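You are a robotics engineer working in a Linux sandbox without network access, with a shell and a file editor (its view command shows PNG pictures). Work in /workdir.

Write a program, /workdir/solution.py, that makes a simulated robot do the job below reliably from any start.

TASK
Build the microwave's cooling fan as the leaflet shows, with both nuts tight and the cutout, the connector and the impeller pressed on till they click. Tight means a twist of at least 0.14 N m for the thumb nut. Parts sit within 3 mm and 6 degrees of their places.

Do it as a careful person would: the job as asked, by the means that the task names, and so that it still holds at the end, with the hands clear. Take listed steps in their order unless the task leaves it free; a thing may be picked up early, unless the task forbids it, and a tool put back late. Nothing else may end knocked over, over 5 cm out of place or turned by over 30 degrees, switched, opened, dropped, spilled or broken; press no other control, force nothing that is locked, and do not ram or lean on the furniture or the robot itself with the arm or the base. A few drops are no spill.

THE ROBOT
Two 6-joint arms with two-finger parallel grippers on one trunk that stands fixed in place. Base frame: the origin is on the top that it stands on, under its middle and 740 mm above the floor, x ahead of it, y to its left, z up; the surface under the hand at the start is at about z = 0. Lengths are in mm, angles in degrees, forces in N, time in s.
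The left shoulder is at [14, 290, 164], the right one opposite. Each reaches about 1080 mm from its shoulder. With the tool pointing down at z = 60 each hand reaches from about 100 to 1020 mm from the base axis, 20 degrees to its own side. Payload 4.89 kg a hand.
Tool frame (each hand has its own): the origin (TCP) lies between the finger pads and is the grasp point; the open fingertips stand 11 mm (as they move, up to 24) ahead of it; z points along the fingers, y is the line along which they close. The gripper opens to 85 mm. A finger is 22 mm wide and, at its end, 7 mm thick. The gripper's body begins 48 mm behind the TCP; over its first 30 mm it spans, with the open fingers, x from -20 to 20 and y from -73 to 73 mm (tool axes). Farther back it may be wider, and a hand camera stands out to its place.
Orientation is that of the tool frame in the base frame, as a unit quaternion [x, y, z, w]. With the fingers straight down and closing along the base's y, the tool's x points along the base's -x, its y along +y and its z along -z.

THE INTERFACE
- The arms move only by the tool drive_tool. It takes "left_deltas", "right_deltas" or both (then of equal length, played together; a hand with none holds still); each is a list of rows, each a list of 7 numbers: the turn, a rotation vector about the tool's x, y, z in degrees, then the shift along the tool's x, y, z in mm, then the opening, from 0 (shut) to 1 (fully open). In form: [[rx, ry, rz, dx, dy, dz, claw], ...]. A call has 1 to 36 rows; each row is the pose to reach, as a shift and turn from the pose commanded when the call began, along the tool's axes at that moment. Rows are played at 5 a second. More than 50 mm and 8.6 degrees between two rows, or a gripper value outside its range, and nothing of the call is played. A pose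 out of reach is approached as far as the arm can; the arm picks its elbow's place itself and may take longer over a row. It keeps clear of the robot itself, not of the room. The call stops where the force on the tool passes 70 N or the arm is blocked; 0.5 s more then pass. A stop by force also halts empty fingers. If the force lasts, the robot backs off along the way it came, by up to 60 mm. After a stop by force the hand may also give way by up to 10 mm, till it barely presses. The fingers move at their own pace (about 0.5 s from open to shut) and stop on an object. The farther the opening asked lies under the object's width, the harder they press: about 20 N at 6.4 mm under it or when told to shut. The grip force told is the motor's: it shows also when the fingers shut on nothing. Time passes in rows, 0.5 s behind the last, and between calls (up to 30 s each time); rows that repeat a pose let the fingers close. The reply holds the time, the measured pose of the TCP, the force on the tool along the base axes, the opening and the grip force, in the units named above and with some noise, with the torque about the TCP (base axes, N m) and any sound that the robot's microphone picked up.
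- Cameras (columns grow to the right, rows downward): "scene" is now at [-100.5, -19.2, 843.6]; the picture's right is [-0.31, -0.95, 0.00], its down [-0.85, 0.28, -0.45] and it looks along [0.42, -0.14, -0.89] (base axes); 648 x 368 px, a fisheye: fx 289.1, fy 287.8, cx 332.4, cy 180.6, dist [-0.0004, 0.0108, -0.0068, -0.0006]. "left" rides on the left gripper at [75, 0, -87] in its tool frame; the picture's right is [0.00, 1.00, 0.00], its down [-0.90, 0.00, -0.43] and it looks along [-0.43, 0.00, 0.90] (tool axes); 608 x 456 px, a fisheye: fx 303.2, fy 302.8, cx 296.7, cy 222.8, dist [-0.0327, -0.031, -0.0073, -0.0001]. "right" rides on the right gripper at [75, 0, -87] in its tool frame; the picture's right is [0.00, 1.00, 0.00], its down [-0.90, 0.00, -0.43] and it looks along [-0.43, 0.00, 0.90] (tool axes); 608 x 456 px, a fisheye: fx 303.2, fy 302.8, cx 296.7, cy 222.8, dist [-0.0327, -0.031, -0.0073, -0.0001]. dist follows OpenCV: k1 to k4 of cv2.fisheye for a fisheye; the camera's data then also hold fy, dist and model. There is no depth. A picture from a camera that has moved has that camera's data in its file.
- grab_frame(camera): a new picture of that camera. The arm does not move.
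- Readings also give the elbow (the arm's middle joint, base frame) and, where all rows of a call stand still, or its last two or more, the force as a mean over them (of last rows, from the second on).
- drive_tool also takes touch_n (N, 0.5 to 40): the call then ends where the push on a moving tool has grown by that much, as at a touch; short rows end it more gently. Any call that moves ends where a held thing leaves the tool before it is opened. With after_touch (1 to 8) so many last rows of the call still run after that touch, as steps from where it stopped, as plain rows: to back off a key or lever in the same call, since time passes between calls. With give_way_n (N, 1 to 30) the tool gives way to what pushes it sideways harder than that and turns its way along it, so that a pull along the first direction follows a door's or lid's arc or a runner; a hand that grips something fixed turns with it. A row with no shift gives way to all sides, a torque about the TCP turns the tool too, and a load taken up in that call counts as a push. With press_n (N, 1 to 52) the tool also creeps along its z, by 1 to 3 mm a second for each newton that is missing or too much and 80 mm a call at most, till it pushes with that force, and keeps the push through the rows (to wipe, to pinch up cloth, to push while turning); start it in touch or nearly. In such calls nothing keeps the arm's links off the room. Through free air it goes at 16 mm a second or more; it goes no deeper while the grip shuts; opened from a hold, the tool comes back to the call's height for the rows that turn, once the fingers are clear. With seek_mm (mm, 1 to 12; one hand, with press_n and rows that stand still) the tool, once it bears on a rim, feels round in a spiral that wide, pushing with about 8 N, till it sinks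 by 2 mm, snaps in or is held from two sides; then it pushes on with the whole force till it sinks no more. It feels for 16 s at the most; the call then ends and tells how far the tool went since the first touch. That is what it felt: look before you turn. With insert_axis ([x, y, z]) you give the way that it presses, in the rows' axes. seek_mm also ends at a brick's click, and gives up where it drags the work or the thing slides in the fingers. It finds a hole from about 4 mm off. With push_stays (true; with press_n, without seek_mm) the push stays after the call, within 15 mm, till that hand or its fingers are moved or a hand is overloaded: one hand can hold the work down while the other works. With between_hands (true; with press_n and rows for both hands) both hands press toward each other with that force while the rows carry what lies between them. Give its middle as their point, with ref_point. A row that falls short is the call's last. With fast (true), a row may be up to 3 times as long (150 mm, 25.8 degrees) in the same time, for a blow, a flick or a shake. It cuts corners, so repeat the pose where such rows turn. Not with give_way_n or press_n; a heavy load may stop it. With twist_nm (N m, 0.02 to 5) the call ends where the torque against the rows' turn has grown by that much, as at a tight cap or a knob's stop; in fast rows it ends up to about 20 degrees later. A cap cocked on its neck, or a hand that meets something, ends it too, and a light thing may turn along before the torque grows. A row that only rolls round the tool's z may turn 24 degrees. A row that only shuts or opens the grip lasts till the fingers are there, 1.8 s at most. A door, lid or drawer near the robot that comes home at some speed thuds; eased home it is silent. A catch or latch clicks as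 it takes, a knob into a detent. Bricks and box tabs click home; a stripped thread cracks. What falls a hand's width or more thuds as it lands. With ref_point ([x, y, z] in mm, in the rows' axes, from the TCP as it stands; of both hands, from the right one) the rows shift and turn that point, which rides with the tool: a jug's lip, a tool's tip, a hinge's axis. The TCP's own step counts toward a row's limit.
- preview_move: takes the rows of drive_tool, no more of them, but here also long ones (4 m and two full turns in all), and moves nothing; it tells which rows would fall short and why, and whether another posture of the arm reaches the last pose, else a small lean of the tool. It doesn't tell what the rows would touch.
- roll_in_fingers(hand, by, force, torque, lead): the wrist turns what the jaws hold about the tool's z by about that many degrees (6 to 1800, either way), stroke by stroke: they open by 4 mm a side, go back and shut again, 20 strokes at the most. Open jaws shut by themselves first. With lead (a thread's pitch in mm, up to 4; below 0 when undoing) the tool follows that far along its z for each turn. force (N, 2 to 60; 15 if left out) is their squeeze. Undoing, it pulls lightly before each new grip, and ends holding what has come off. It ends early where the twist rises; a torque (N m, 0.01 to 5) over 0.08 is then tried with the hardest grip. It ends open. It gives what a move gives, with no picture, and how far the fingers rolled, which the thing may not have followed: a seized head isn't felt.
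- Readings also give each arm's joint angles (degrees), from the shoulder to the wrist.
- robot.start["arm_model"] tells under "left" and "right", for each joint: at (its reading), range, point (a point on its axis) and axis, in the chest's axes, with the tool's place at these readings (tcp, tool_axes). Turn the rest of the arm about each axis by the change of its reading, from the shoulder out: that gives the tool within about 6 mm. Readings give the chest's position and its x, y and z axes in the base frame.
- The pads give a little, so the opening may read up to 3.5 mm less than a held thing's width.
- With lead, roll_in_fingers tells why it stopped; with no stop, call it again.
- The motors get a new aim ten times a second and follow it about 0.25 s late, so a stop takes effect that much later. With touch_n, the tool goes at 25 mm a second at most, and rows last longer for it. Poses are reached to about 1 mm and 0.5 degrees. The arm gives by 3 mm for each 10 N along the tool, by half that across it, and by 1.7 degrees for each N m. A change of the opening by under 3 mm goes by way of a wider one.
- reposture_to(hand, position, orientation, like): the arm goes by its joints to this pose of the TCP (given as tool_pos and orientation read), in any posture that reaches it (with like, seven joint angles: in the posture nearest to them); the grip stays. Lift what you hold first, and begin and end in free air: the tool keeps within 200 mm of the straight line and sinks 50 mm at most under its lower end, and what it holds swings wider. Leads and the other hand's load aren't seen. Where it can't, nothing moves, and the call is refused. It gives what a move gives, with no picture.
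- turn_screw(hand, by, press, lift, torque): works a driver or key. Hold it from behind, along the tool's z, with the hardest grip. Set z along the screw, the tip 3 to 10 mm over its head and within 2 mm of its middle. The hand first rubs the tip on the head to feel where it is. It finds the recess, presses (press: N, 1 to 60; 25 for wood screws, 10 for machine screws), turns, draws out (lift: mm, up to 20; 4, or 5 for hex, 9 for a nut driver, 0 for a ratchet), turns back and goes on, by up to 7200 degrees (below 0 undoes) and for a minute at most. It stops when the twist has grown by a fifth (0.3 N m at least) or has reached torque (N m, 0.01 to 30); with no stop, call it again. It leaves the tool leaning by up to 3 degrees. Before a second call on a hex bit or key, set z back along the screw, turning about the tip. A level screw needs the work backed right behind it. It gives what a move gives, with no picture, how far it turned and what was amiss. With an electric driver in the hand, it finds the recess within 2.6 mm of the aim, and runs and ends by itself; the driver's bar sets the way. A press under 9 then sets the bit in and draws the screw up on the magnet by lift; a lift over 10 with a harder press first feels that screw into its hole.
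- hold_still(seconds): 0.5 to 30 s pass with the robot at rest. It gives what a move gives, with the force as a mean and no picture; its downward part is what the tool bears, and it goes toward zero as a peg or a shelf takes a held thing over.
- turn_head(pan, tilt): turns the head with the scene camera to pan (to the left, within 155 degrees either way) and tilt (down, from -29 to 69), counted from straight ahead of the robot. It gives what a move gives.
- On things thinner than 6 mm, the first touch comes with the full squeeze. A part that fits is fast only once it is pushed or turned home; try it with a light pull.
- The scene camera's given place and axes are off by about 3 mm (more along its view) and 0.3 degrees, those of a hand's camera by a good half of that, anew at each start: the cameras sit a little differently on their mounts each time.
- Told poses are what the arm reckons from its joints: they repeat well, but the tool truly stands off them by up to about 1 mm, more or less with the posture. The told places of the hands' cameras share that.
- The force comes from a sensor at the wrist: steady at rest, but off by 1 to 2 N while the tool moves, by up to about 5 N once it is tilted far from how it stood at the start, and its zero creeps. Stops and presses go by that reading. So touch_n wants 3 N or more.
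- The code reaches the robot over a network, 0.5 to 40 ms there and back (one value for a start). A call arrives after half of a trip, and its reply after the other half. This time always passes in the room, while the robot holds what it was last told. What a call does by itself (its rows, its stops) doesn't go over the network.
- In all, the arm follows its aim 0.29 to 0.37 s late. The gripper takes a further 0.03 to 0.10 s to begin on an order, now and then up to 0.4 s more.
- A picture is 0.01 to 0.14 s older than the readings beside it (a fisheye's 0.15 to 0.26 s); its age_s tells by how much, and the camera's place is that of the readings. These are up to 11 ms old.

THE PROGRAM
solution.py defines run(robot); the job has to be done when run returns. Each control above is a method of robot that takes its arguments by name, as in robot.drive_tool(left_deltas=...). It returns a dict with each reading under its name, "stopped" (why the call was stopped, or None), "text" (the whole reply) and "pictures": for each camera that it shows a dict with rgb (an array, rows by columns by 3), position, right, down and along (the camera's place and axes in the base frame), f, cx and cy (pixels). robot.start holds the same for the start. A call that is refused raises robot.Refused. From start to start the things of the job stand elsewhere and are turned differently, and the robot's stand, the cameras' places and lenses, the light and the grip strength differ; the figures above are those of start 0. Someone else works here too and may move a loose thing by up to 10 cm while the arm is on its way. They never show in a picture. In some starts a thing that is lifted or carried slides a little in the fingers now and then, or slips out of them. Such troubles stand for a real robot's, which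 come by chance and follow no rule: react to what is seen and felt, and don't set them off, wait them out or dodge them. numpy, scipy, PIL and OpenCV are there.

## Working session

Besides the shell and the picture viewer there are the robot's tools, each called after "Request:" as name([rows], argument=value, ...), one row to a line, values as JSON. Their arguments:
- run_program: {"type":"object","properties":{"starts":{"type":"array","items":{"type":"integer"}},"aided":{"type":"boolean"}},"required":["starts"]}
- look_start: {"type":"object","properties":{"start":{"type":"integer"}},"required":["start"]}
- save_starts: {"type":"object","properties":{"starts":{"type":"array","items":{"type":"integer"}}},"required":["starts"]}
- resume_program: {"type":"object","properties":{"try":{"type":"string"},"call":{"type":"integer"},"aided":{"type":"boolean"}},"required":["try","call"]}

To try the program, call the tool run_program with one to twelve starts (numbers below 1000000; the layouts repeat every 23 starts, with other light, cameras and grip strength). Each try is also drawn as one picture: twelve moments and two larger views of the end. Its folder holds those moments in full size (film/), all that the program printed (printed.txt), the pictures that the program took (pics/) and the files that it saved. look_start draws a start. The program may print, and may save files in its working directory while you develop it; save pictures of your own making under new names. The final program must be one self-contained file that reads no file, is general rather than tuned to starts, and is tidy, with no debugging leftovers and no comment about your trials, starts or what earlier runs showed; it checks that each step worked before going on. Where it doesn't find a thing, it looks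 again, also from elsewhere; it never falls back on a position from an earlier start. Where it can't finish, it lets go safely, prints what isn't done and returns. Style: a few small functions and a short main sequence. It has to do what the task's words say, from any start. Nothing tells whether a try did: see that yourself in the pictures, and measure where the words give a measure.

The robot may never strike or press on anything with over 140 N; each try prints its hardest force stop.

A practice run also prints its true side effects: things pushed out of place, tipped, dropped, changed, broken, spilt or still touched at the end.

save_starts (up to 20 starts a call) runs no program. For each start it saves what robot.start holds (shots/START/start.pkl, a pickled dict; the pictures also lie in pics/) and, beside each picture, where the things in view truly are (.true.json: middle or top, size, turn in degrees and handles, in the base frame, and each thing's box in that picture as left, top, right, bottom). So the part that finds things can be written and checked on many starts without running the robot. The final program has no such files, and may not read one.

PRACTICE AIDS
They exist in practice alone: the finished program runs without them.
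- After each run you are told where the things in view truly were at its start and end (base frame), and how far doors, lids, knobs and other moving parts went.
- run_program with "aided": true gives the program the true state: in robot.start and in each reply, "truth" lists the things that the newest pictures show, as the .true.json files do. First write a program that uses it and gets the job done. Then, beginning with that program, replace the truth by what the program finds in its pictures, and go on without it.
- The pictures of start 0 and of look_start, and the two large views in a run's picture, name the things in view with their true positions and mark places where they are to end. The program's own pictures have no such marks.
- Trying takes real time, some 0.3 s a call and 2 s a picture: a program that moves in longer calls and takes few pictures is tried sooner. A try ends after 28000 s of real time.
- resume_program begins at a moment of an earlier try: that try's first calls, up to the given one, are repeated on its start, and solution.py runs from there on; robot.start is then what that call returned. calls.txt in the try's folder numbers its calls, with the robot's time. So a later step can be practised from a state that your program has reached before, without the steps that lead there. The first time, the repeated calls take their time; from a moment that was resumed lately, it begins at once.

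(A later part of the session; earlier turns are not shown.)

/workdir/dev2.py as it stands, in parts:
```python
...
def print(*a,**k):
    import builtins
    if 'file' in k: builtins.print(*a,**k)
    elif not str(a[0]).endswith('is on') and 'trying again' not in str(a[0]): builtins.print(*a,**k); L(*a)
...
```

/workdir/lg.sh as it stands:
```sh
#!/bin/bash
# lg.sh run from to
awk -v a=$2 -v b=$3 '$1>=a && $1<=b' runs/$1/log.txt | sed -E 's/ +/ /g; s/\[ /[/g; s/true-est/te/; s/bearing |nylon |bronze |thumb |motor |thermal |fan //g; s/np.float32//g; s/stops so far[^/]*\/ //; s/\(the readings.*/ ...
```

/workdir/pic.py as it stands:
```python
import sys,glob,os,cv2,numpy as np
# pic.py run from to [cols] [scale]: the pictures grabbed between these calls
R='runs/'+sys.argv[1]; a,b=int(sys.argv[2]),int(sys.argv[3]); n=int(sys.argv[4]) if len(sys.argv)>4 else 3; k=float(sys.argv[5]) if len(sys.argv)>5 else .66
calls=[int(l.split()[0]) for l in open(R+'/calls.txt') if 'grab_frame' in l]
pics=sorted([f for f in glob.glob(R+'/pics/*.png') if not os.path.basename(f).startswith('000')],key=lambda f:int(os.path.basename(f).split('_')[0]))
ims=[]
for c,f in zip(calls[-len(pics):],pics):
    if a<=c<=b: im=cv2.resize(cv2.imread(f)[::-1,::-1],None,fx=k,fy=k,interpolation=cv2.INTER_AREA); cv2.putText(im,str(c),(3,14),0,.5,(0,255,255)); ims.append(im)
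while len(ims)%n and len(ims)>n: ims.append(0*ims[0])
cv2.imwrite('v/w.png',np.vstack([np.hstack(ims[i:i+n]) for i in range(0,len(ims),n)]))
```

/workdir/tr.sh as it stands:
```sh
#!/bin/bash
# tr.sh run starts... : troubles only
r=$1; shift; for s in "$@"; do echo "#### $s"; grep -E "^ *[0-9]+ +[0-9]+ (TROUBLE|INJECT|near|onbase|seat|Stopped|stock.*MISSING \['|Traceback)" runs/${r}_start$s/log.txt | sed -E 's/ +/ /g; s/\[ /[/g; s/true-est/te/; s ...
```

Request:
run_program(starts=[93,96,66,105,107,108,109,110,113,114], aided=true)

```text
start 93: the program ran to its end; ended at 999 s after 554 calls; force stops 0; side effects: none; picture: runs/035_start93/film.png
truly, at the start (base frame, mm): stator middle [186.0, 142.0, 17.0], turned 83.0 degrees; rotor middle [152.0, 27.0, 38.0], turned -126.0 degrees; bearing bridge middle [235.0, 229.0, 4.0], turned 178.0 degrees; bronze bush middle [409.0, -21.0, 6.0], turned -177.0 degrees; bearing bridge middle [119.0, 298.0, 4.0], turned 23.0 degrees; bronze bush middle [209.0, 288.0, 6.0], turned 43.0 degrees; nylon spacer middle [260.0, 319.0, 6.0], turned -24.0 degrees; nylon spacer middle [391.0, 315.0, 6.0], turned -77.0 degrees; nylon spacer middle [471.0, 174.0, 6.0], turned -50.0 degrees; fan shroud middle [255.0, -596.0, 52.0], turned 173.0 degrees; thumb nut middle [156.0, -262.0, 8.0], turned 12.0 degrees; thumb nut middle [441.0, -84.0, 8.0], turned -36.0 degrees; thermal cutout middle [271.0, -284.0, 9.0], turned 46.0 degrees; motor connector middle [329.0, -354.0, 9.0], turned 144.0 degrees; impeller middle [227.0, -438.0, 30.0], turned -82.0 degrees; leaflet middle [611.0, -69.0, 133.0], turned -96.0 degrees
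truly, at the end (base frame, mm): stator middle [313.0, -120.0, 50.0], turned -90.0 degrees; rotor middle [294.0, -120.0, 60.0], turned -126.0 degrees; bearing bridge middle [295.0, -120.0, 72.0], turned 90.0 degrees; bronze bush middle [295.0, -120.0, 77.0], turned 133.0 degrees; fan shroud middle [288.0, -120.0, 72.0], turned -90.0 degrees; thumb nut middle [295.0, -150.0, 83.0], turned -65.0 degrees; thermal cutout middle [336.0, -108.0, 73.0], turned 90.0 degrees; motor connector middle [336.0, -131.0, 73.0], turned -90.0 degrees; impeller middle [295.0, -122.0, 106.0], turned -72.0 degrees

start 96: the program ran to its end; ended at 1480 s after 848 calls; force stops 0; side effects: none; picture: runs/035_start96/film.png
truly, at the start (base frame, mm): stator middle [269.0, 111.0, 17.0], turned -20.0 degrees; rotor middle [172.0, 172.0, 38.0], turned -67.0 degrees; bearing bridge middle [271.0, 182.0, 4.0], turned 9.0 degrees; bronze bush middle [158.0, -119.0, 6.0], turned 55.0 degrees; bearing bridge middle [165.0, 351.0, 4.0], turned -177.0 degrees; bronze bush middle [141.0, 296.0, 6.0], turned 90.0 degrees; nylon spacer middle [109.0, -72.0, 6.0], turned 83.0 degrees; nylon spacer middle [175.0, -23.0, 6.0], turned 133.0 degrees; nylon spacer middle [334.0, 252.0, 6.0], turned -171.0 degrees; nylon spacer middle [136.0, 231.0, 6.0], turned -5.0 degrees; fan shroud middle [445.0, -591.0, 52.0], turned 147.0 degrees; thumb nut middle [59.0, -171.0, 8.0], turned -122.0 degrees; thumb nut middle [197.0, -286.0, 8.0], turned 148.0 degrees; thermal cutout middle [243.0, -254.0, 9.0], turned 30.0 degrees; motor connector middle [373.0, -323.0, 9.0], turned 45.0 degrees; impeller middle [409.0, -72.0, 21.0], turned 133.0 degrees
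truly, at the end (base frame, mm): stator middle [312.0, -121.0, 50.0], turned -91.0 degrees; rotor middle [296.0, -120.0, 60.0], turned -77.0 degrees; bearing bridge middle [295.0, -120.0, 72.0], turned 90.0 degrees; bronze bush middle [296.0, -120.0, 77.0], turned -31.0 degrees; fan shroud middle [298.0, -115.0, 72.0], turned 150.0 degrees; thumb nut middle [295.0, -90.0, 83.0], turned -171.0 degrees; impeller middle [294.0, -119.0, 106.0], turned 144.0 degrees

start 66: the program ran to its end; ended at 1065 s after 591 calls; force stops 0; side effects: none; picture: runs/035_start66/film.png
truly, at the start (base frame, mm): stator middle [416.0, -142.0, 22.0], turned 99.0 degrees; rotor middle [209.0, 163.0, 38.0], turned 110.0 degrees; bearing bridge middle [299.0, 40.0, 4.0], turned 95.0 degrees; bronze bush middle [473.0, 105.0, 6.0], turned -85.0 degrees; bearing bridge middle [237.0, 282.0, 4.0], turned 120.0 degrees; bronze bush middle [133.0, -11.0, 6.0], turned -14.0 degrees; nylon spacer middle [480.0, -86.0, 6.0], turned -115.0 degrees; nylon spacer middle [383.0, -170.0, 6.0], turned -18.0 degrees; nylon spacer middle [138.0, 90.0, 6.0], turned 95.0 degrees; fan shroud middle [322.0, -556.0, 52.0], turned 92.0 degrees; thumb nut middle [214.0, 43.0, 8.0], turned 137.0 degrees; thumb nut middle [157.0, -276.0, 8.0], turned -135.0 degrees; thermal cutout middle [176.0, -434.0, 9.0], turned -64.0 degrees; motor connector middle [256.0, -366.0, 9.0], turned -155.0 degrees; impeller middle [190.0, -130.0, 21.0], turned -22.0 degrees; leaflet middle [645.0, 3.0, 133.0], turned -92.0 degrees
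truly, at the end (base frame, mm): stator middle [312.0, -119.0, 50.0], turned -90.0 degrees; rotor middle [295.0, -120.0, 60.0], turned 107.0 degrees; bronze bush middle [295.0, -120.0, 77.0], turned -93.0 degrees; bearing bridge middle [295.0, -120.0, 72.0], turned -90.0 degrees; nylon spacer middle [295.0, -90.0, 62.0], turned -108.0 degrees; fan shroud middle [298.0, -115.0, 72.0], turned 150.0 degrees; thumb nut middle [295.0, -90.0, 83.0], turned 87.0 degrees; thumb nut middle [295.0, -150.0, 83.0], turned 150.0 degrees; thermal cutout middle [335.0, -108.0, 73.0], turned -90.0 degrees; impeller middle [297.0, -120.0, 106.0], turned 0.0 degrees

start 105: the program ran to its end; ended at 1120 s after 665 calls; force stops 0; side effects: none; picture: runs/035_start105/film.png
truly, at the start (base frame, mm): stator middle [247.0, 131.0, 17.0], turned -65.0 degrees; rotor middle [289.0, -81.0, 38.0], turned 126.0 degrees; bearing bridge middle [423.0, -144.0, 4.0], turned 84.0 degrees; bronze bush middle [231.0, -104.0, 6.0], turned -147.0 degrees; bearing bridge middle [237.0, 277.0, 4.0], turned -142.0 degrees; bronze bush middle [311.0, 253.0, 6.0], turned -82.0 degrees; nylon spacer middle [170.0, -274.0, 6.0], turned -25.0 degrees; nylon spacer middle [471.0, -99.0, 6.0], turned -126.0 degrees; fan shroud middle [340.0, -701.0, 52.0], turned 31.0 degrees; thumb nut middle [145.0, -222.0, 8.0], turned 40.0 degrees; thumb nut middle [291.0, -356.0, 8.0], turned -107.0 degrees; thermal cutout middle [175.0, -323.0, 9.0], turned 18.0 degrees; motor connector middle [384.0, -372.0, 9.0], turned 177.0 degrees; impeller middle [427.0, -481.0, 20.0], turned -97.0 degrees; motor rest middle [388.0, 15.0, 13.0], turned -90.0 degrees; peg stand middle [325.0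, -495.0, 11.0], turned -90.0 degrees
truly, at the end (base frame, mm): stator middle [312.0, -220.0, 50.0], turned -91.0 degrees; bronze bush middle [295.0, -220.0, 77.0], turned -92.0 degrees; fan shroud middle [298.0, -226.0, 72.0], turned 30.0 degrees; impeller middle [295.0, -222.0, 106.0], turned -72.0 degrees

start 107: the program ran to its end; ended at 1501 s after 798 calls; force stops 0; side effects: none; picture: runs/035_start107/film.png
truly, at the start (base frame, mm): stator middle [194.0, -98.0, 18.0], turned 23.0 degrees; rotor middle [275.0, 118.0, 38.0], turned 157.0 degrees; bearing bridge middle [429.0, -187.0, 4.0], turned 159.0 degrees; bronze bush middle [289.0, 30.0, 6.0], turned 136.0 degrees; bearing bridge middle [197.0, 229.0, 4.0], turned -43.0 degrees; bronze bush middle [151.0, 164.0, 6.0], turned -48.0 degrees; nylon spacer middle [502.0, -51.0, 6.0], turned -42.0 degrees; nylon spacer middle [127.0, 21.0, 6.0], turned -164.0 degrees; nylon spacer middle [269.0, -39.0, 6.0], turned 172.0 degrees; nylon spacer middle [74.0, 67.0, 6.0], turned -115.0 degrees; fan shroud middle [161.0, -673.0, 52.0], turned -25.0 degrees; thumb nut middle [187.0, -39.0, 8.0], turned 72.0 degrees; thumb nut middle [234.0, -386.0, 8.0], turned -32.0 degrees; thermal cutout middle [411.0, -285.0, 9.0], turned -78.0 degrees; motor connector middle [463.0, -136.0, 9.0], turned 165.0 degrees; impeller middle [429.0, -596.0, 20.0], turned -160.0 degrees
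truly, at the end (base frame, mm): stator middle [313.0, -220.0, 50.0], turned -90.0 degrees; rotor middle [295.0, -220.0, 60.0], turned 149.0 degrees; bearing bridge middle [295.0, -220.0, 24.0], turned 90.0 degrees; bearing bridge middle [295.0, -220.0, 72.0], turned -90.0 degrees; bronze bush middle [295.0, -220.0, 77.0], turned -54.0 degrees; nylon spacer middle [295.0, -190.0, 62.0], turned -36.0 degrees; nylon spacer middle [295.0, -190.0, 34.0], turned -156.0 degrees; nylon spacer middle [295.0, -250.0, 34.0], turned -173.0 degrees; nylon spacer middle [295.0, -250.0, 62.0], turned -173.0 degrees; fan shroud middle [161.0, -673.0, 52.0], turned -25.0 degrees; thumb nut middle [286.0, -139.0, 28.0], turned -103.0 degrees; thumb nut middle [295.0, -190.0, 83.0], turned -131.0 degrees; thermal cutout middle [406.0, -281.0, 9.0], turned -69.0 degrees; motor connector middle [432.0, -144.0, 9.0], turned -168.0 degrees; impeller middle [429.0, -596.0, 20.0], turned -160.0 degrees; peg stand middle [325.0, -495.0, 11.0], turned -90.0 degrees
too long

start 108: the program ran to its end; ended at 1501 s after 834 calls; force stops 0; side effects: fan stator is still touched; picture: runs/035_start108/film.png
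truly, at the start (base frame, mm): stator middle [325.0, 1.0, 29.0], turned 2.0 degrees; rotor middle [153.0, 247.0, 38.0], turned 29.0 degrees; bearing bridge middle [228.0, 46.0, 4.0], turned 72.0 degrees; bronze bush middle [415.0, -13.0, 6.0], turned 81.0 degrees; bearing bridge middle [89.0, 43.0, 4.0], turned 94.0 degrees; nylon spacer middle [432.0, -174.0, 6.0], turned -133.0 degrees; fan shroud middle [204.0, -591.0, 52.0], turned 70.0 degrees; thumb nut middle [119.0, -87.0, 8.0], turned 130.0 degrees; thermal cutout middle [171.0, -397.0, 9.0], turned 5.0 degrees; motor connector middle [178.0, -267.0, 9.0], turned -29.0 degrees; impeller middle [404.0, -389.0, 20.0], turned -19.0 degrees; leaflet middle [634.0, -136.0, 133.0], turned -81.0 degrees; motor rest middle [388.0, 116.0, 13.0], turned -90.0 degrees; peg stand middle [325.0, -395.0, 11.0], turned -90.0 degrees
truly, at the end (base frame, mm): stator middle [312.0, -121.0, 67.0], turned -90.0 degrees; rotor middle [153.0, 247.0, 38.0], turned 29.0 degrees; bearing bridge middle [295.0, -121.0, 24.0], turned 90.0 degrees; bronze bush middle [295.0, -121.0, 29.0], turned 92.0 degrees; bearing bridge middle [89.0, 43.0, 4.0], turned 94.0 degrees; bronze bush middle [165.0, 215.0, 6.0], turned -46.0 degrees; nylon spacer middle [295.0, -91.0, 34.0], turned 35.0 degrees; nylon spacer middle [244.0, 258.0, 6.0], turned 33.0 degrees; fan shroud middle [204.0, -591.0, 52.0], turned 70.0 degrees; thumb nut middle [119.0, -87.0, 8.0], turned 130.0 degrees; thumb nut middle [133.0, -295.0, 8.0], turned 160.0 degrees; motor connector middle [178.0, -267.0, 9.0], turned -29.0 degrees; impeller middle [404.0, -389.0, 20.0], turned -19.0 degrees; motor lead middle [286.0, -240.0, 7.0]; motor rest middle [388.0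, 116.0, 13.0], turned -90.0 degrees; peg stand middle [325.0, -395.0, 11.0], turned -90.0 degrees
too long

start 109: the program ran to its end; ended at 1502 s after 680 calls; force stops 0; side effects: fan impeller is still touched; picture: runs/035_start109/film.png
truly, at the start (base frame, mm): stator middle [352.0, 148.0, 27.0], turned -67.0 degrees; rotor middle [180.0, 34.0, 38.0], turned -9.0 degrees; bearing bridge middle [104.0, -34.0, 4.0], turned -113.0 degrees; bronze bush middle [515.0, 169.0, 6.0], turned 148.0 degrees; bearing bridge middle [371.0, 352.0, 4.0], turned 152.0 degrees; bronze bush middle [138.0, 320.0, 6.0], turned 82.0 degrees; nylon spacer middle [452.0, 269.0, 6.0], turned 34.0 degrees; nylon spacer middle [266.0, 6.0, 6.0], turned 108.0 degrees; nylon spacer middle [191.0, -14.0, 6.0], turned 104.0 degrees; fan shroud middle [207.0, -588.0, 52.0], turned 154.0 degrees; thumb nut middle [156.0, -160.0, 8.0], turned 147.0 degrees; thumb nut middle [240.0, -290.0, 8.0], turned 72.0 degrees; thermal cutout middle [421.0, -54.0, 9.0], turned -5.0 degrees; motor connector middle [439.0, -92.0, 9.0], turned 104.0 degrees; impeller middle [326.0, -419.0, 30.0], turned -81.0 degrees; leaflet middle [597.0, -140.0, 133.0], turned -94.0 degrees
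truly, at the end (base frame, mm): stator middle [312.0, -120.0, 50.0], turned -90.0 degrees; rotor middle [296.0, -120.0, 60.0], turned -8.0 degrees; bearing bridge middle [263.0, -105.0, 32.0], turned -106.0 degrees; fan shroud middle [207.0, -588.0, 52.0], turned 154.0 degrees; thermal cutout middle [421.0, -54.0, 9.0], turned -5.0 degrees; motor connector middle [439.0, -92.0, 9.0], turned 104.0 degrees; impeller middle [461.0, 198.0, 20.0], turned -72.0 degrees; motor rest middle [286.0, 172.0, 13.0], turned -66.0 degrees; leaflet middle [597.0, -140.0, 133.0], turned -94.0 degrees; motor lead middle [399.0, -172.0, 18.0]
too long

start 110: the program ran to its end; ended at 1188 s after 702 calls; force stops 0; side effects: none; picture: runs/035_start110/film.png
truly, at the start (base frame, mm): stator middle [182.0, 78.0, 17.0], turned -147.0 degrees; rotor middle [335.0, 278.0, 38.0], turned -41.0 degrees; bearing bridge middle [147.0, 285.0, 4.0], turned -15.0 degrees; bronze bush middle [481.0, 181.0, 6.0], turned 136.0 degrees; bearing bridge middle [288.0, 284.0, 4.0], turned -42.0 degrees; bronze bush middle [146.0, 159.0, 6.0], turned -126.0 degrees; nylon spacer middle [517.0, 274.0, 6.0], turned -41.0 degrees; nylon spacer middle [120.0, -102.0, 6.0], turned -151.0 degrees; nylon spacer middle [480.0, 231.0, 6.0], turned 141.0 degrees; nylon spacer middle [302.0, 69.0, 6.0], turned 15.0 degrees; fan shroud middle [229.0, -642.0, 52.0], turned 11.0 degrees; thumb nut middle [427.0, -322.0, 8.0], turned 128.0 degrees; thumb nut middle [143.0, -276.0, 8.0], turned 134.0 degrees; thermal cutout middle [316.0, -264.0, 9.0], turned -54.0 degrees; motor connector middle [395.0, -35.0, 9.0], turned -143.0 degrees; impeller middle [321.0, -378.0, 30.0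], turned -72.0 degrees
truly, at the end (base frame, mm): stator middle [312.0, -120.0, 50.0], turned -90.0 degrees; rotor middle [294.0, -120.0, 60.0], turned -43.0 degrees; bearing bridge middle [294.0, -120.0, 72.0], turned -90.0 degrees; bronze bush middle [295.0, -120.0, 77.0], turned 117.0 degrees; bearing bridge middle [295.0, -120.0, 24.0], turned -90.0 degrees; nylon spacer middle [295.0, -90.0, 34.0], turned -139.0 degrees; nylon spacer middle [295.0, -90.0, 62.0], turned 135.0 degrees; fan shroud middle [298.0, -126.0, 72.0], turned 30.0 degrees; thumb nut middle [295.0, -90.0, 83.0], turned 80.0 degrees; thumb nut middle [295.0, -150.0, 83.0], turned -60.0 degrees; thermal cutout middle [336.0, -108.0, 73.0], turned -90.0 degrees; motor connector middle [336.0, -131.0, 73.0], turned -90.0 degrees; impeller middle [295.0, -122.0, 106.0], turned -72.0 degrees

start 113: the program ran to its end; ended at 1017 s after 573 calls; force stops 0; side effects: none; picture: runs/035_start113/film.png
truly, at the start (base frame, mm): stator middle [348.0, 286.0, 30.0], turned 27.0 degrees; rotor middle [261.0, 343.0, 38.0], turned 117.0 degrees; bearing bridge middle [410.0, -51.0, 4.0], turned 140.0 degrees; bronze bush middle [103.0, 91.0, 6.0], turned 91.0 degrees; bearing bridge middle [201.0, 457.0, 4.0], turned 97.0 degrees; bronze bush middle [275.0, 412.0, 6.0], turned 153.0 degrees; nylon spacer middle [408.0, 41.0, 6.0], turned -125.0 degrees; nylon spacer middle [121.0, 171.0, 6.0], turned 13.0 degrees; nylon spacer middle [139.0, 95.0, 6.0], turned -82.0 degrees; nylon spacer middle [223.0, 114.0, 6.0], turned 150.0 degrees; fan shroud middle [363.0, -441.0, 52.0], turned -9.0 degrees; thumb nut middle [209.0, 165.0, 8.0], turned -53.0 degrees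; thumb nut middle [89.0, -113.0, 8.0], turned 108.0 degrees; thermal cutout middle [240.0, -236.0, 9.0], turned -60.0 degrees; motor connector middle [384.0, -171.0, 9.0], turned -48.0 degrees; impeller middle [396.0, -268.0, 20.0], turned 6.0 degrees
truly, at the end (base frame, mm): stator middle [313.0, -21.0, 50.0], turned -90.0 degrees; rotor middle [295.0, -20.0, 60.0], turned -146.0 degrees; bearing bridge middle [295.0, -20.0, 24.0], turned 90.0 degrees; bearing bridge middle [295.0, -20.0, 72.0], turned 90.0 degrees; bronze bush middle [295.0, -20.0, 77.0], turned -150.0 degrees; nylon spacer middle [295.0, 10.0, 62.0], turned -108.0 degrees; fan shroud middle [298.0, -26.0, 72.0], turned 30.0 degrees; thumb nut middle [295.0, 10.0, 83.0], turned -108.0 degrees; thumb nut middle [295.0, -50.0, 83.0], turned 59.0 degrees; motor connector middle [336.0, -32.0, 73.0], turned -90.0 degrees; impeller middle [296.0, -20.0, 106.0], turned 0.0 degrees

start 114: the program ran to its end; ended at 1270 s after 678 calls; force stops 0; side effects: none; picture: runs/035_start114/film.png
truly, at the start (base frame, mm): stator middle [220.0, 60.0, 17.0], turned -166.0 degrees; rotor middle [235.0, 375.0, 38.0], turned -115.0 degrees; bearing bridge middle [507.0, 130.0, 4.0], turned -93.0 degrees; bronze bush middle [238.0, 200.0, 6.0], turned -92.0 degrees; bearing bridge middle [429.0, -116.0, 4.0], turned -55.0 degrees; nylon spacer middle [330.0, 269.0, 6.0], turned 129.0 degrees; nylon spacer middle [295.0, 46.0, 6.0], turned -93.0 degrees; nylon spacer middle [446.0, -28.0, 6.0], turned 160.0 degrees; fan shroud middle [134.0, -595.0, 52.0], turned 84.0 degrees; thumb nut middle [398.0, -317.0, 8.0], turned -84.0 degrees; thumb nut middle [418.0, -201.0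, 8.0], turned -142.0 degrees; thermal cutout middle [343.0, -267.0, 9.0], turned 66.0 degrees; motor connector middle [373.0, -323.0, 9.0], turned 30.0 degrees; impeller middle [382.0, -509.0, 20.0], turned 10.0 degrees; leaflet middle [603.0, -216.0, 133.0], turned -95.0 degrees; motor rest middle [388.0, 115.0, 13.0], turned -90.0 degrees
truly, at the end (base frame, mm): stator middle [313.0, -120.0, 50.0], turned -90.0 degrees; bearing bridge middle [295.0, -120.0, 72.0], turned -90.0 degrees; bearing bridge middle [295.0, -120.0, 24.0], turned -90.0 degrees; nylon spacer middle [295.0, -90.0, 34.0], turned -50.0 degrees; fan shroud middle [134.0, -595.0, 52.0], turned 84.0 degrees; thumb nut middle [398.0, -317.0, 8.0], turned -84.0 degrees; thumb nut middle [418.0, -201.0, 8.0], turned -142.0 degrees; thermal cutout middle [343.0, -267.0, 9.0], turned 66.0 degrees; motor connector middle [373.0, -323.0, 9.0], turned 30.0 degrees; impeller middle [382.0, -509.0, 20.0], turned 10.0 degrees
Stopped: a bronze bush is not where it was. Not done: the upper bush, the left thumb nut, the right thumb nut, the connector, the cutout, the impeller, the shroud.
```

```bash
cd /workdir; N=12 ./tr.sh 035 93 96 66 105 107 108 109 110 113 114 | head -130
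```

```text
#### 93
#### 96
 90 174 TROUBLE a bridge is not where it was
 100 190 near [165. 351. 4.] [('bridge', '[187.1 434.9 -0. ] y94 t0.0', 1.5, 'te [-0.1 1.1 0. ] tilt 0 dyaw 0')] TRUTH []
 177 308 near [295. -120. 24.] [] TRUTH [([295.0, -120.0, 24.0], 0)]
 189 329 onbase 38s bridge [('bridge', '[294.2 -121.4 20. ] y-161 t0.0', 1.27, 'te [0.8 1.4 0. ] tilt 0 dyaw -0')] TRUTH [([271.0, 182.0, 4.0], 0), ([
 189 329 TROUBLE the lower bridge has come off
 433 708 TROUBLE the fingers did not get hold of a bush
 446 725 TROUBLE the fingers did not get hold of a bush
 458 741 TROUBLE the fingers did not get hold of a bush
 471 756 TROUBLE the fingers did not get hold of a bush
 523 850 TROUBLE the fingers did not get hold of a bush
 560 907 TROUBLE a nut has slipped from the fingers
 570 920 near [244. -96. 96.] [('nut', '[128.9 -128.6 -0. ] y0 t0.0', 1.61, 'te [1.1 1.6 0.5] tilt 0')] TRUTH []
#### 66
 64 114 stock MISSING ['spacer']
 305 524 TROUBLE a bridge is not where it was
 315 540 near [238. 281. 4.] [('bridge', '[175.2 230.4 -0. ] y-127 t0.0', 1.45, 'te [-0.2 -0.4 0. ] tilt 0 dyaw -0')] TRUTH []
#### 105
 192 317 INJECT 0.5 [299.9 -169.9 86.8] y43 t0.2
 195 321 TROUBLE a rotor has slipped from the fingers
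 205 334 near [300. -170. 125.] [('rotor', '[299.9 -81.6 12.4] y92 t88.1', 1.32, 'te [0.3 -0.4 1.3] tilt 90')] TRUTH []
 390 622 TROUBLE a nut is not where it was
 400 635 near [291. -357. 8.] [('nut', '[220.7 -339.4 -0. ] y0 t0.0', 1.53, 'te [0.3 0.4 0.5] tilt 0')] TRUTH []
 546 950 INJECT 0.5 [367. -299.7 50. ] y-47 t0.3
 549 954 TROUBLE a connector has slipped from the fingers
 559 969 near [368. -300. 59.] [('connector', '[395.2 -353. -0. ] y-137 t0.0', 1.49, 'te [-0.2 1. 0.4] tilt 0 dyaw 1')] TRUTH []
#### 107
 172 290 INJECT 0.5 [251.4 -164.5 101. ] y61 t0.3
 175 295 TROUBLE a stator has slipped from the fingers
 185 307 near [266. -138. 111.] [('stator', '[246. -133.4 15.6] y54 t8.2', 1.42, 'te [-0.1 0.2 2.8] tilt 9 dyaw -0')] TRUTH []
 326 507 TROUBLE a bridge cannot be reached
 336 520 near [320. 240. 4.] [('bridge', '[318.6 239.5 -0. ] y60 t0.0', 1.49, 'te [0.4 0.5 0. ] tilt 0 dyaw 0')] TRUTH []
 354 550 TROUBLE a bridge cannot be reached
 364 564 near [360. 340. 4.] [('bridge', '[359.8 339. -0. ] y-121 t0.0', 1.5, 'te [1.2 1. 0. ] tilt 0 dyaw -0')] TRUTH []
 382 594 TROUBLE a bridge cannot be reached
 392 607 near [320. 240. 4.] [('bridge', '[319.9 239.3 -0. ] y60 t0.0', 1.49, 'te [1.1 0.7 0. ] tilt 0 dyaw 0')] TRUTH []
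 410 636 TROUBLE a bridge cannot be reached
 468 752 TROUBLE a bridge cannot be reached
 478 765 near [320. 240. 4.] [('bridge', '[320.2 239.7 -0. ] y-121 t0.0', 1.49, 'te [0.8 0.3 0. ] tilt 0 dyaw -0')] TRUTH []
#### 108
 151 267 INJECT 0.9 [295.8 -152. 116.2] y75 t0.5
 154 272 TROUBLE a spacer has slipped from the fingers
 164 284 near [296. -152. 122.] [('spacer#0', '[98.1 55. 20. ] y90 t0.0', 1.38, 'te [79.9 -125. -20. ] tilt 0 dyaw -4')] TRUTH []
 210 370 TROUBLE the lower right spacer does not go on
 262 470 TROUBLE the lower right spacer does not go on
 314 559 TROUBLE the lower right spacer does not go on
 359 630 stock MISSING ['spacer']
 405 742 TROUBLE the lower right spacer does not go on
 502 924 TROUBLE the stator does not go on
 553 1018 TROUBLE the stator does not go on
 604 1107 TROUBLE the stator does not go on
 655 1187 TROUBLE the stator does not go on
#### 109
 273 480 INJECT 0.8 [266.4 -100.8 114.8] y-4 t0.4
 276 483 TROUBLE a bridge has slipped from the fingers
 286 496 near [266. -101. 119.] [] TRUTH [([263.0, -105.0, 32.0], 64), ([295.0, -120.0, 24.0], 0)]
 298 517 onbase 36s bridge [] TRUTH [([263.0, -105.0, 32.0], 64), ([295.0, -120.0, 24.0], 0)]
 337 607 stock MISSING ['bridge']
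 349 656 onbase 40s bridge [] TRUTH [([263.0, -105.0, 32.0], 64), ([295.0, -120.0, 24.0], 0)]
 377 731 near [325. -419. 30.] [] TRUTH []
 415 803 stock MISSING ['bridge']
 428 856 onbase 44s bridge [] TRUTH [([263.0, -105.0, 32.0], 64), ([295.0, -120.0, 24.0], 0)]
 457 927 near [459. 259. 21.] [] TRUTH []
 494 996 stock MISSING ['bridge']
 506 1046 onbase 47s bridge [] TRUTH [([263.0, -105.0, 32.0], 64), ([295.0, -120.0, 24.0], 0)]
#### 110
 100 198 INJECT 0.6 [377.7 -39.1 47.5] y-75 t0.2
 103 202 TROUBLE a bush has slipped from the fingers
 113 221 near [378. -38. 53.] [('bush#0', '[384.9 180.5 0. ] y122 t0.0', 1.34, 'te [-6.9 -218.5 -1. ] tilt 0 dyaw -76')] TRUTH []
 343 560 TROUBLE a bush lies otherwise than it seemed
 350 569 TROUBLE a bush lies otherwise than it seemed
 371 597 TROUBLE no sure grasp was found for a bush
 392 626 TROUBLE no sure grasp was found for a bush
 599 1042 TROUBLE a cutout is not where it was
 609 1057 near [316. -264. 9.] [('cutout', '[410.5 -282.4 -0. ] y35 t0.0', 1.56, 'te [-0.5 0.4 0.1] tilt 0 dyaw 1')] TRUTH []
 665 1130 INJECT 0.5 [400.5 -391.9 76.5] y-129 t0.3
 668 1134 TROUBLE a shroud has slipped from the fingers
 678 1148 near [400. -393. 128.] [('shroud', '[411.1 -420.5 3.2] y-153 t5.4', 1.53, 'te [-6.4 -8.5 0.4] tilt 5 dyaw -0')] TRUTH []
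#### 113
 396 701 INJECT 0.3 [140.9 -85.7 51.1] y56 t0.3
 399 705 TROUBLE a nut has slipped from the fingers
 409 719 near [141. -86. 58.] [('nut', '[140.3 -85.5 -0. ] y-0 t0.0', 1.59, 'te [1.7 0.5 0.5] tilt 0')] TRUTH []
 472 870 INJECT 0 [383.3 -170.7 14.7] y42 t0.1
 475 874 TROUBLE a connector has slipped from the fingers
 485 886 near [383. -171. 23.] [('connector', '[382.5 -172.2 -0. ] y39 t0.0', 1.48, 'te [1.5 0.2 0.4] tilt 0 dyaw 3')] TRUTH []
#### 114
 195 336 INJECT 0 [235.7 374.4 14.5] y1 t0.2
 290 459 INJECT 0.9 [297.8 -120.2 115.4] y-60 t0.3
 293 462 TROUBLE a bush has slipped from the fingers
 303 482 near [298. -120. 121.] [('bush#0', '[419.5 49.4 0. ] y80 t0.0', 1.13, 'te [-111.5 -158.4 58. ] tilt 136 dyaw 46')] TRUTH []
 315 508 onbase 6s bush [] TRUTH [([308.0, -109.0, 65.0], 136)]
 324 530 TROUBLE a bush is not where it was
 334 543 near [420. 49. 7.] [('bush#0', '[342.2 203. 0. ] y176 t0.0', 1.2, 'te [-34.2 -312. 58. ] tilt 136 dyaw -50')] TRUTH []
 342 558 TROUBLE a bush is not where it was
 352 572 near [342. 203. 7.] [('bush#0', '[384.7 176.5 -0. ] y163 t0.0', 1.19, 'te [-76.7 -285.5 58. ] tilt 136 dyaw -37')] TRUTH []
 360 586 TROUBLE a bush is not where it was
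 408 690 near [385. 176. 7.] [] TRUTH []
 416 698 TROUBLE a bush is not where it was
```

```bash
cd /workdir; ./lg.sh 035_start96 150 200 180 | head -24; ./lg.sh 035_start96 420 545 180 | head -40
```

```text
 151 266 sight d [0. 0. 0.] [-0. -0. 0.] sh 0.26 base [0.1 0.6] te [0.2 -0.3 -0.5] tilt 16 dyaw 20
 154 270 lower [-0.2 -1.1 10.5]
 155 271 press 7 [0.2 0. -3.7] [-4.8, 1.5, 4.6] None
 156 274 > the left went: [-0.3, 0.7, -7.4] / stopped in row 3 (left hand): sank
 156 274 press 7 [-0.5 0.6 -7.4] [-0.1, -1.2, 1.2] None
 167 288 confirm False 0.42 [0.3 -1. ] te [-0.2 -0.1 0. ] tilt 0 dyaw 19
 177 308 near [295. -120. 24.] [] TRUTH [([295.0, -120.0, 24.0], 0)]
 189 329 onbase 38s bridge [('bridge', '[294.2 -121.4 20. ] y-161 t0.0', 1.27, 'te [0.8 1.4 0. ] tilt 0 dyaw -0')] TRUTH [([271.0, 182.0, 4.0], 0), ([295.0, -120.0, 24.0], 0)]
 189 329 TROUBLE the lower bridge has come off
 190 329 plan 0s bridge 14.6 right w 25 41 [294.2 -121.4 45.6] y87 t0.0 | [460. -220. 25.6] y68 t0.0
 197 369 seen bridge [294.2 -121.2 20. ] y-161 t0.0 d [-0. 0.2 -0. ] sh 0.62 0.62 te [0.8 1.2 0. ] tilt 0 dyaw -0
 200 376 shut 25.0 [294.1 -121.3 45.7] y87 t0.4
 420 692 confirm True 0.66 [0.3 0.1] te [-0.2 -0.1 0. ] tilt 0 dyaw 0
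 420 692 ===== the upper bush
 421 692 plan 0s bush 20.3 left w 14 27 [144.2 291.2 33.1] y-57 t30.0 | [295.2 -113.8 104.1] y90 t30.0
 428 702 seen bush [141.6 295.7 0. ] y-0 t0.0 d [0.7 -0.6 0. ] sh 0.93 0.62 te [-0.6 0.3 0.2] tilt 0
 431 706 > stopped in row 2 (left hand): the held thing left the tool
 431 706 shut 0.0 [146. 289.9 35.8] y-57 t30.1
 433 708 TROUBLE the fingers did not get hold of a bush
 435 708 PV {"l:robot's body": 1}
 435 708 plan 0s bush 21.0 left w 14 27 [141.9 289.6 33.1] y93 t30.0 | [290.9 -115.5 104.1] y-45 t30.0
 441 717 seen bush [132.2 296.9 0. ] y-0 t0.0 d [-9.3 1.2 0. ] sh 0.87 0.89 te [-0.2 0.1 0.2] tilt 0
 444 722 shut 0.0 [133. 289.2 35.6] y93 t30.1
 446 725 TROUBLE the fingers did not get hold of a bush
 447 725 plan 0s bush 21.0 left w 14 27 [135.3 291.7 33.1] y-60 t30.0 | [295.2 -113.8 104.1] y90 t30.0
 453 733 seen bush [130.5 301.1 0. ] y-0 t0.0 d [-1.8 4.1 -0. ] sh 0.91 0.62 te [-0.5 0.9 0.2] tilt 0
 456 738 shut 0.0 [134.1 294.8 34.6] y-60 t30.1
 458 741 TROUBLE the fingers did not get hold of a bush
 460 741 PV {"l:robot's body": 1}
 460 741 plan 0s bush 36.5 left w 14 27 [133.6 295.8 33.1] y-59 t30.0 | [295.2 -113.8 104.1] y90 t30.0
 466 748 seen bush [127.4 306.4 0. ] y-0 t0.0 d [-3.1 5.3 -0. ] sh 0.88 0.65 te [-0.4 0.6 0.2] tilt 0
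 469 753 shut 0.0 [130.2 300.2 35.1] y-59 t29.8
 471 756 TROUBLE the fingers did not get hold of a bush
 509 814 stock 13s impeller(440,359,-0,t0|1.58) shroud(441,-597,-1,t0|1.43) nut(58,-172,0,t0|1.57) nut(196,-287,-0,t0|1.55) cutout(242,-255,0,t0|1.46) bush(126,313,0,t0|1.45) conne
 511 830 plan 0s bush 25.2 left w 14 27 [130.6 309.3 33.1] y-43 t30.0 | [295.2 -113.8 104.1] y90 t30.0
 518 842 seen bush [126.9 313.1 0. ] y0 t0.0 d [0.8 -0.3 0. ] sh 0.83 0.62 te [-0.9 -0.1 0.2] tilt 0
 521 847 shut 0.0 [132. 308.3 36.2] y-43 t29.4
 523 850 TROUBLE the fingers did not get hold of a bush
 524 850 plan 0s bush 31.6 left w 14 27 [127.1 307. 33.1] y92 t30.0 | [290.9 -115.5 104.1] y-45 t30.0
 530 858 seen bush [121.6 314.7 0. ] y0 t0.0 d [-5.3 1.5 -0. ] sh 0.89 0.87 te [0.4 0.3 0.2] tilt 0
 533 863 shut 13.4 [121.7 308.3 33. ] y92 t30.5
 538 871 sight d [-0.6 0.5 -0. ] [0.1 0.1 -0. ] sh 0.77 base [-0.3 0.5] te [-0.3 -0.1 0.4] tilt 1
 541 876 lower [0.2 0.6 0. ]
 545 879 confirm True 0.76 [-0. 0.8] te [-0.2 -0.1 0.2] tilt 0
 545 879 ===== the left nut
```

```bash
cd /workdir; ./lg.sh 035_start107 300 800 200 | cut -c1-230| head -90
```

```text
 300 469 sight d [0.6 0.4 0. ] [-0. 0. -0.] sh 0.58 base [0. -0.2] te [0.1 -0.3 -0.1] tilt 0
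 303 474 lower [0.3 -0.8 -0.2]
 307 477 confirm True 0.65 [-0. 0.4] te [0.2 0. 0.2] tilt 0
 307 477 ===== the upper bridge
 307 477 plan 0s none
 309 482 plan 0s bridge 10.5 left w 25 38 [198.3 226.3 27.7] y-43 t15.0 | [322.4 238.6 27.7] y-30 t15.0
 316 493 seen bridge [196.8 227.9 -0. ] y-133 t0.0 d [0.5 -0.3 0. ] sh 0.62 0.75 te [0.2 1.1 0. ] tilt 0 dyaw 0
 319 498 shut 24.8 [198.7 225.8 27.7] y-43 t15.2
 324 504 lower [0.5 -0.1 -0.4]
 326 507 setdown bridge [320. 240. 0.] y-120 t0.0
 326 507 plan 0s none
 326 507 TROUBLE a bridge cannot be reached
 336 520 near [320. 240. 4.] [('bridge', '[318.6 239.5 -0. ] y60 t0.0', 1.49, 'te [0.4 0.5 0. ] tilt 0 dyaw 0')] TRUTH []
 336 520 plan 0s none
 337 520 plan 0s bridge 4.6 left w 25 38 [318.6 239.5 25.6] y-30 t0.0 | [360. 340. 25.6] y-30 t0.0
 344 535 seen bridge [318.5 239.8 -0. ] y60 t0.0 d [-0.1 0.3 -0. ] sh 0.66 0.76 te [0.5 0.2 0. ] tilt 0 dyaw -0
 347 542 shut 24.8 [318.1 239.3 25.3] y-30 t0.3
 352 548 lower [0.1 0. -0.3]
 354 550 setdown bridge [360. 340. 0.] y-120 t0.0
 354 550 plan 0s none
 354 550 TROUBLE a bridge cannot be reached
 364 564 near [360. 340. 4.] [('bridge', '[359.8 339. -0. ] y-121 t0.0', 1.5, 'te [1.2 1. 0. ] tilt 0 dyaw -0')] TRUTH []
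 364 564 plan 0s none
 365 564 plan 0s bridge 4.6 left w 25 38 [359.8 339. 25.6] y-31 t0.0 | [320. 240. 25.6] y-30 t0.0
 372 578 seen bridge [359.8 339.3 -0. ] y-121 t0.0 d [-0.1 0.3 -0. ] sh 0.66 0.75 te [1.2 0.7 0. ] tilt 0 dyaw -0
 375 586 shut 24.8 [360.1 338.7 25.7] y-30 t0.4
 380 592 lower [0. 0.1 -0.1]
 382 594 setdown bridge [320. 240. 0.] y-120 t0.0
 382 594 plan 0s none
 382 594 TROUBLE a bridge cannot be reached
 392 607 near [320. 240. 4.] [('bridge', '[319.9 239.3 -0. ] y60 t0.0', 1.49, 'te [1.1 0.7 0. ] tilt 0 dyaw 0')] TRUTH []
 392 607 plan 0s none
 393 607 plan 0s bridge 4.6 left w 25 38 [319.9 239.3 25.6] y-30 t0.0 | [360. 340. 25.6] y-30 t0.0
 400 621 seen bridge [319.9 239.5 0. ] y60 t0.0 d [-0.1 0.2 0. ] sh 0.65 0.75 te [1.1 0.5 -0. ] tilt 0 dyaw -0
 403 628 shut 24.8 [320.2 239.8 25.6] y-30 t0.2
 408 634 lower [-0.2 0.3 -0.1]
 410 636 setdown bridge [360. 340. 0.] y-120 t0.0
 410 636 plan 0s none
 410 636 TROUBLE a bridge cannot be reached
 449 693 stock 59s impeller(430,-595,-1,t1|1.56) shroud(163,-668,-0,t0|1.17) bridge(360,339,-0,t0|1.47) bush(150,164,0,t0|1.65) nut(186,-40,-0,t0|1.63) nut(234,-386,-0,t0|1.55) cutout(406,-282,-0,t0|1
 449 693 plan 0s none
 451 727 plan 1s bridge 4.6 left w 25 38 [359.9 339.3 25.6] y-30 t0.0 | [320. 240. 25.6] y-30 t0.0
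 458 737 seen bridge [360. 339.5 -0. ] y60 t0.0 d [0.1 0.1 0. ] sh 0.65 0.77 te [1. 0.5 0. ] tilt 0 dyaw -0
 461 744 shut 24.8 [360.2 339.8 26. ] y-29 t0.4
 466 750 lower [-0.5 0.4 -0.4]
 468 752 setdown bridge [320. 240. 0.] y-120 t0.0
 468 752 plan 0s none
 468 752 TROUBLE a bridge cannot be reached
 478 765 near [320. 240. 4.] [('bridge', '[320.2 239.7 -0. ] y-121 t0.0', 1.49, 'te [0.8 0.3 0. ] tilt 0 dyaw -0')] TRUTH []
 478 765 plan 0s none
 479 765 plan 0s bridge 4.4 left w 25 38 [320.2 239.7 25.6] y-31 t0.0 | [460. 240. 25.6] y-30 t0.0
 486 779 seen bridge [320.1 240.1 -0. ] y-120 t0.0 d [-0. 0.4 -0. ] sh 0.66 0.77 te [0.9 -0.1 0. ] tilt 0 dyaw -1
 489 786 shut 24.8 [319.8 240.5 25.3] y-31 t0.3
 494 793 lower [0.1 0.5 -0. ]
 496 795 setdown bridge [460. 240. 0.] y-120 t0.0
 498 799 plan 0s bridge 12.6 right w 25 38 [460. 240. 25.6] y150 t0.0 | [294.3 -220.3 93.6] y90 t0.0
 505 813 seen bridge [460.2 239.7 0. ] y-120 t0.0 d [0.2 -0.3 0. ] sh 0.60 0.72 te [-0.2 0.3 -0. ] tilt 0 dyaw 0
 508 820 shut 24.8 [460.8 239.5 25.3] y150 t0.5
 513 827 sight d [0.1 1. 0. ] [-0.1 -0.5 -0.3] sh 0.59 base [-0. 0.2] te [0.1 -1. 0.1] tilt 1 dyaw -0
 516 832 lower [-0.1 0.2 -0.5]
 520 835 confirm True 0.64 [-0. -0.3] te [0.2 0. -0. ] tilt 0 dyaw -0
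 520 835 ===== the upper bush
 520 835 plan 1s none
 522 841 plan 1s bush 5.5 left w 14 27 [150.3 163.6 30.8] y-41 t0.0 | [220. 140. 30.8] y-45 t0.0
 529 853 seen bush [150.7 163.6 0. ] y0 t0.0 d [0.4 -0. 0. ] sh 0.74 0.80 te [0.3 0.4 0.2] tilt 0
 532 857 shut 13.6 [151. 163.2 30.5] y-40 t0.3
 537 863 lower [0.1 0.2 0.2]
 539 865 setdown bush [220. 140. 0.] y-30 t0.0
 541 872 plan 1s bush 6.8 right w 14 27 [220. 140. 30.8] y59 t0.0 | [294.3 -220.3 101.8] y45 t0.0
 548 884 seen bush [219.8 141.3 0. ] y-30 t0.0 d [-0.2 1.3 0. ] sh 0.82 0.74 te [0.2 -0.3 0.2] tilt 0
 551 888 shut 13.6 [220.4 141.3 30.6] y59 t0.4
 556 895 sight d [-0.2 0.1 -0. ] [-0. -0. -0.] sh 0.50 base [0.1 0.3] te [-0.6 -0.4 0.5] tilt 1
 559 899 lower [0.4 -0.7 -0.6]
 563 903 confirm True 0.65 [0.2 -0.3] te [0.2 0. 0.2] tilt 0
 563 903 ===== the left nut
 564 903 plan 0s nut 4.5 right w 20 33 [186.4 -39.7 32.6] y57 t0.0 | [294.3 -190.3 113.6] y60 t0.0
 571 911 seen nut [186.6 -38.7 -0. ] y-0 t0.0 d [0.2 1. -0. ] sh 0.79 0.77 te [0.4 -0.3 0.5] tilt 0
 574 915 shut 21.3 [185.8 -38.2 32.5] y56 t0.1
 576 918 INJECT 0.7 [285.2 -163.6 92.6] y59 t0.2
 579 922 TROUBLE a nut has slipped from the fingers
 589 934 near [285. -163. 100.] [] TRUTH [([290.0, -142.0, 27.0], 49), ([234.0, -386.0, 8.0], 0)]
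 601 984 onbase 26s nut [('nut', '[288.7 -141. 20. ] y-0 t0.0', 1.06, 'te [1.3 -1. -0.5] tilt 49')] TRUTH [([290.0, -142.0, 27.0], 49), ([234.0, -386.0, 8.0], 0)]
 602 984 plan 0s nut 5.1 right w 20 33 [288.7 -141. 52.6] y81 t0.0 | [294.3 -190.3 113.6] y75 t0.0
 609 1021 seen nut [288.5 -141.1 20. ] y0 t0.0 d [-0.1 -0.1 -0. ] sh 0.53 0.44 te [1.5 -0.9 -0.5] tilt 49
 612 1026 shut 12.2 [288.3 -140.3 56.4] y81 t0.5
 614 1030 TROUBLE the fingers did not get hold of a nut
 615 1030 plan 0s nut 5.7 right w 20 33 [288.5 -141.1 52.6] y-54 t0.0 | [294.3 -190.3 113.6] y-60 t0.0
 621 1038 seen nut#0 [291.4 -148.2 0. ] y91 t0.0 d [2.9 -7.1 -20. ] sh 0.57 0.37 te [-5.4 9.2 17.5] tilt 90 dyaw -104
 621 1038 TROUBLE a nut lies otherwise than it seemed
 621 1038 plan 0s none
```

```bash
cd /workdir; ./lg.sh 035_start109 500 700 170 | grep -v "^[0-9 ]* stock" | head -40; ./lg.sh 035_start108 150 215 170 | head -30
```

```text
 506 1046 onbase 47s bridge [] TRUTH [([263.0, -105.0, 32.0], 64), ([295.0, -120.0, 24.0], 0)]
 508 1080 plan 0s impeller 4.3 left w 26 39 [358.9 358.9 54.5] y-0 t0.5 | [460. 220. 54.8] y-0 t0.0
 515 1090 seen impeller [359.4 359.5 0.1] y0 t0.3 d [0. 0.7 0.3] sh 0.85 0.79 te [-0.7 -0.6 -0.1] tilt 0 dyaw 18
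 518 1095 shut 26.0 [359.1 360.3 55.2] y0 t0.5
 523 1102 lower [-0.5 0.6 0.2]
 525 1104 setdown impeller [460. 220. 0.] y-0 t0.0
 535 1118 near [359. 359. 20.] [] TRUTH []
 585 1258 onbase 45s bridge [] TRUTH [([263.0, -105.0, 32.0], 64), ([295.0, -120.0, 24.0], 0)]
 587 1293 plan 1s impeller 4.3 left w 26 39 [458.9 219.7 54.9] y-0 t0.6 | [380. 360. 54.8] y-0 t0.0
 594 1303 seen impeller [459.4 220.3 0.4] y72 t0.2 d [0.1 1. 0.3] sh 0.81 0.78 te [0.2 -2.7 -0.4] tilt 0 dyaw 18
 597 1308 shut 26.0 [459.2 221.1 55.6] y0 t0.4
 602 1315 lower [0.8 0.2 0.2]
 604 1317 setdown impeller [380. 360. 0.] y-0 t0.0
 614 1330 near [459. 219. 20.] [] TRUTH []
 663 1446 onbase 47s bridge [] TRUTH [([263.0, -105.0, 32.0], 64), ([295.0, -120.0, 24.0], 0)]
 665 1481 plan 1s impeller 4.3 left w 26 39 [380.4 358.7 54.6] y-0 t0.3 | [460. 200. 54.8] y-0 t0.0
 672 1490 seen impeller [380.7 359.4 0.1] y-0 t0.5 d [0. 0.9 0.2] sh 0.85 0.79 te [-0.9 -1.6 -0.1] tilt 0 dyaw 18
 675 1495 shut 26.0 [381. 359.5 55.4] y-0 t0.3
 680 1502 lower [-0.3 -0.3 -0. ]
 680 1502 too long
 680 1502 END
 151 267 INJECT 0.9 [295.8 -152. 116.2] y75 t0.5
 154 272 TROUBLE a spacer has slipped from the fingers
 164 284 near [296. -152. 122.] [('spacer#0', '[98.1 55. 20. ] y90 t0.0', 1.38, 'te [79.9 -125. -20. ] tilt 0 dyaw -4')] TRUTH []
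 165 284 plan 1s spacer 5.3 right w 12 25 [178.9 -70.6 27.3] y26 t0.0 | [294.6 -150.1 55.3] y75 t0.0
 172 299 seen spacer [178.8 -69.9 -0. ] y-0 t0.0 d [-0. 0.7 0. ] sh 0.85 0.98 te [-0.8 -0.1 0.2] tilt 0
 175 304 shut 11.6 [179.5 -69.8 27.4] y26 t0.2
 180 310 sight d [0.2 -0.9 0. ] [0. 0.1 -0. ] sh 0.67 base [-0.2 0.2] te [-0.8 0.6 0.7] tilt 0
 183 315 lower [0.7 -0.1 11.9]
 184 317 press 7 [0.1 0.1 -0.1] [-1.1, -0.5, 5.9] None
 185 322 > the right went: [0.9, 0.3, 0.0] / stopped in row 3 (right hand): sank
 185 322 press 7 [0.8 0.3 0. ] [-1.6, -0.2, 1.6] None
 188 324 sight d [0. 0. 0.] [0. 0. 0.] sh 0.46 base [-0.2 0.3] te [-0.8 -0.4 0.5] tilt 1
 191 328 lower [0.8 0.2 12. ]
 192 329 press 7 [0. -0.1 -0.1] [-3.8, 3.9, 6.2] None
 193 346 > the right went: [-0.6, 0.6, -0.2]
 193 346 press 7 [-0.7 0.4 -0.4] [-3.4, 0.3, 9.5] None
 196 348 sight d [0.4 -1. -0. ] [0. 0.1 -0. ] sh 0.54 base [-0.1 0.4] te [-1.4 -0.5 -0.1] tilt 0
 199 351 lower [0.2 0.2 11.8]
 200 353 press 7 [0.1 -0.3 -0.1] [-0.4, 2.1, 5.7] None
 201 357 > the right went: [-0.2, 1.2, 0.0] / stopped in row 3 (right hand): sank
 201 357 press 7 [0. 1.2 -0.2] [0.4, -0.7, 1.1] None
 204 360 sight d [-0.6 -1.1 0. ] [0.1 0.1 -0. ] sh 0.54 base [-0.1 0.3] te [-1. -0.7 0.5] tilt 1
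 207 363 lower [0.9 -0. 13.1]
 208 364 press 7 [0.4 0.2 -1.5] [-0.3, 2.5, 7.5] None
 209 369 > the right went: [-0.3, 1.2, 0.1] / stopped in row 3 (right hand): sank
 209 369 press 7 [-0.5 1. 0.2] [0.3, -0.6, 0.9] None
 210 370 TROUBLE the lower right spacer does not go on
 214 377 lower [0.1 0.1 -1.9]
```

```bash
cd /workdir; python3 pic.py 035_start109 286 299 4 0.62; cp v/w.png v/a.png; python3 pic.py 035_start114 303 316 4 0.62; cp v/w.png v/b.png; python3 pic.py 035_start107 589 602 4 0.62; python3 -c "
import cv2,numpy as np
L=[cv2.imread('v/'+n+'.png') for n in ('a','b','w')]
L=[im[:282,:1508] if im.shape[0]<300 else np.hstack([im[:282],im[283:565]])[:,-1508:] for im in L]
print([i.shape for i in L]); cv2.imwrite('v/w.png',np.vstack(L))"
```

```text
[(282, 1508, 3), (282, 1508, 3), (282, 1508, 3)]
```

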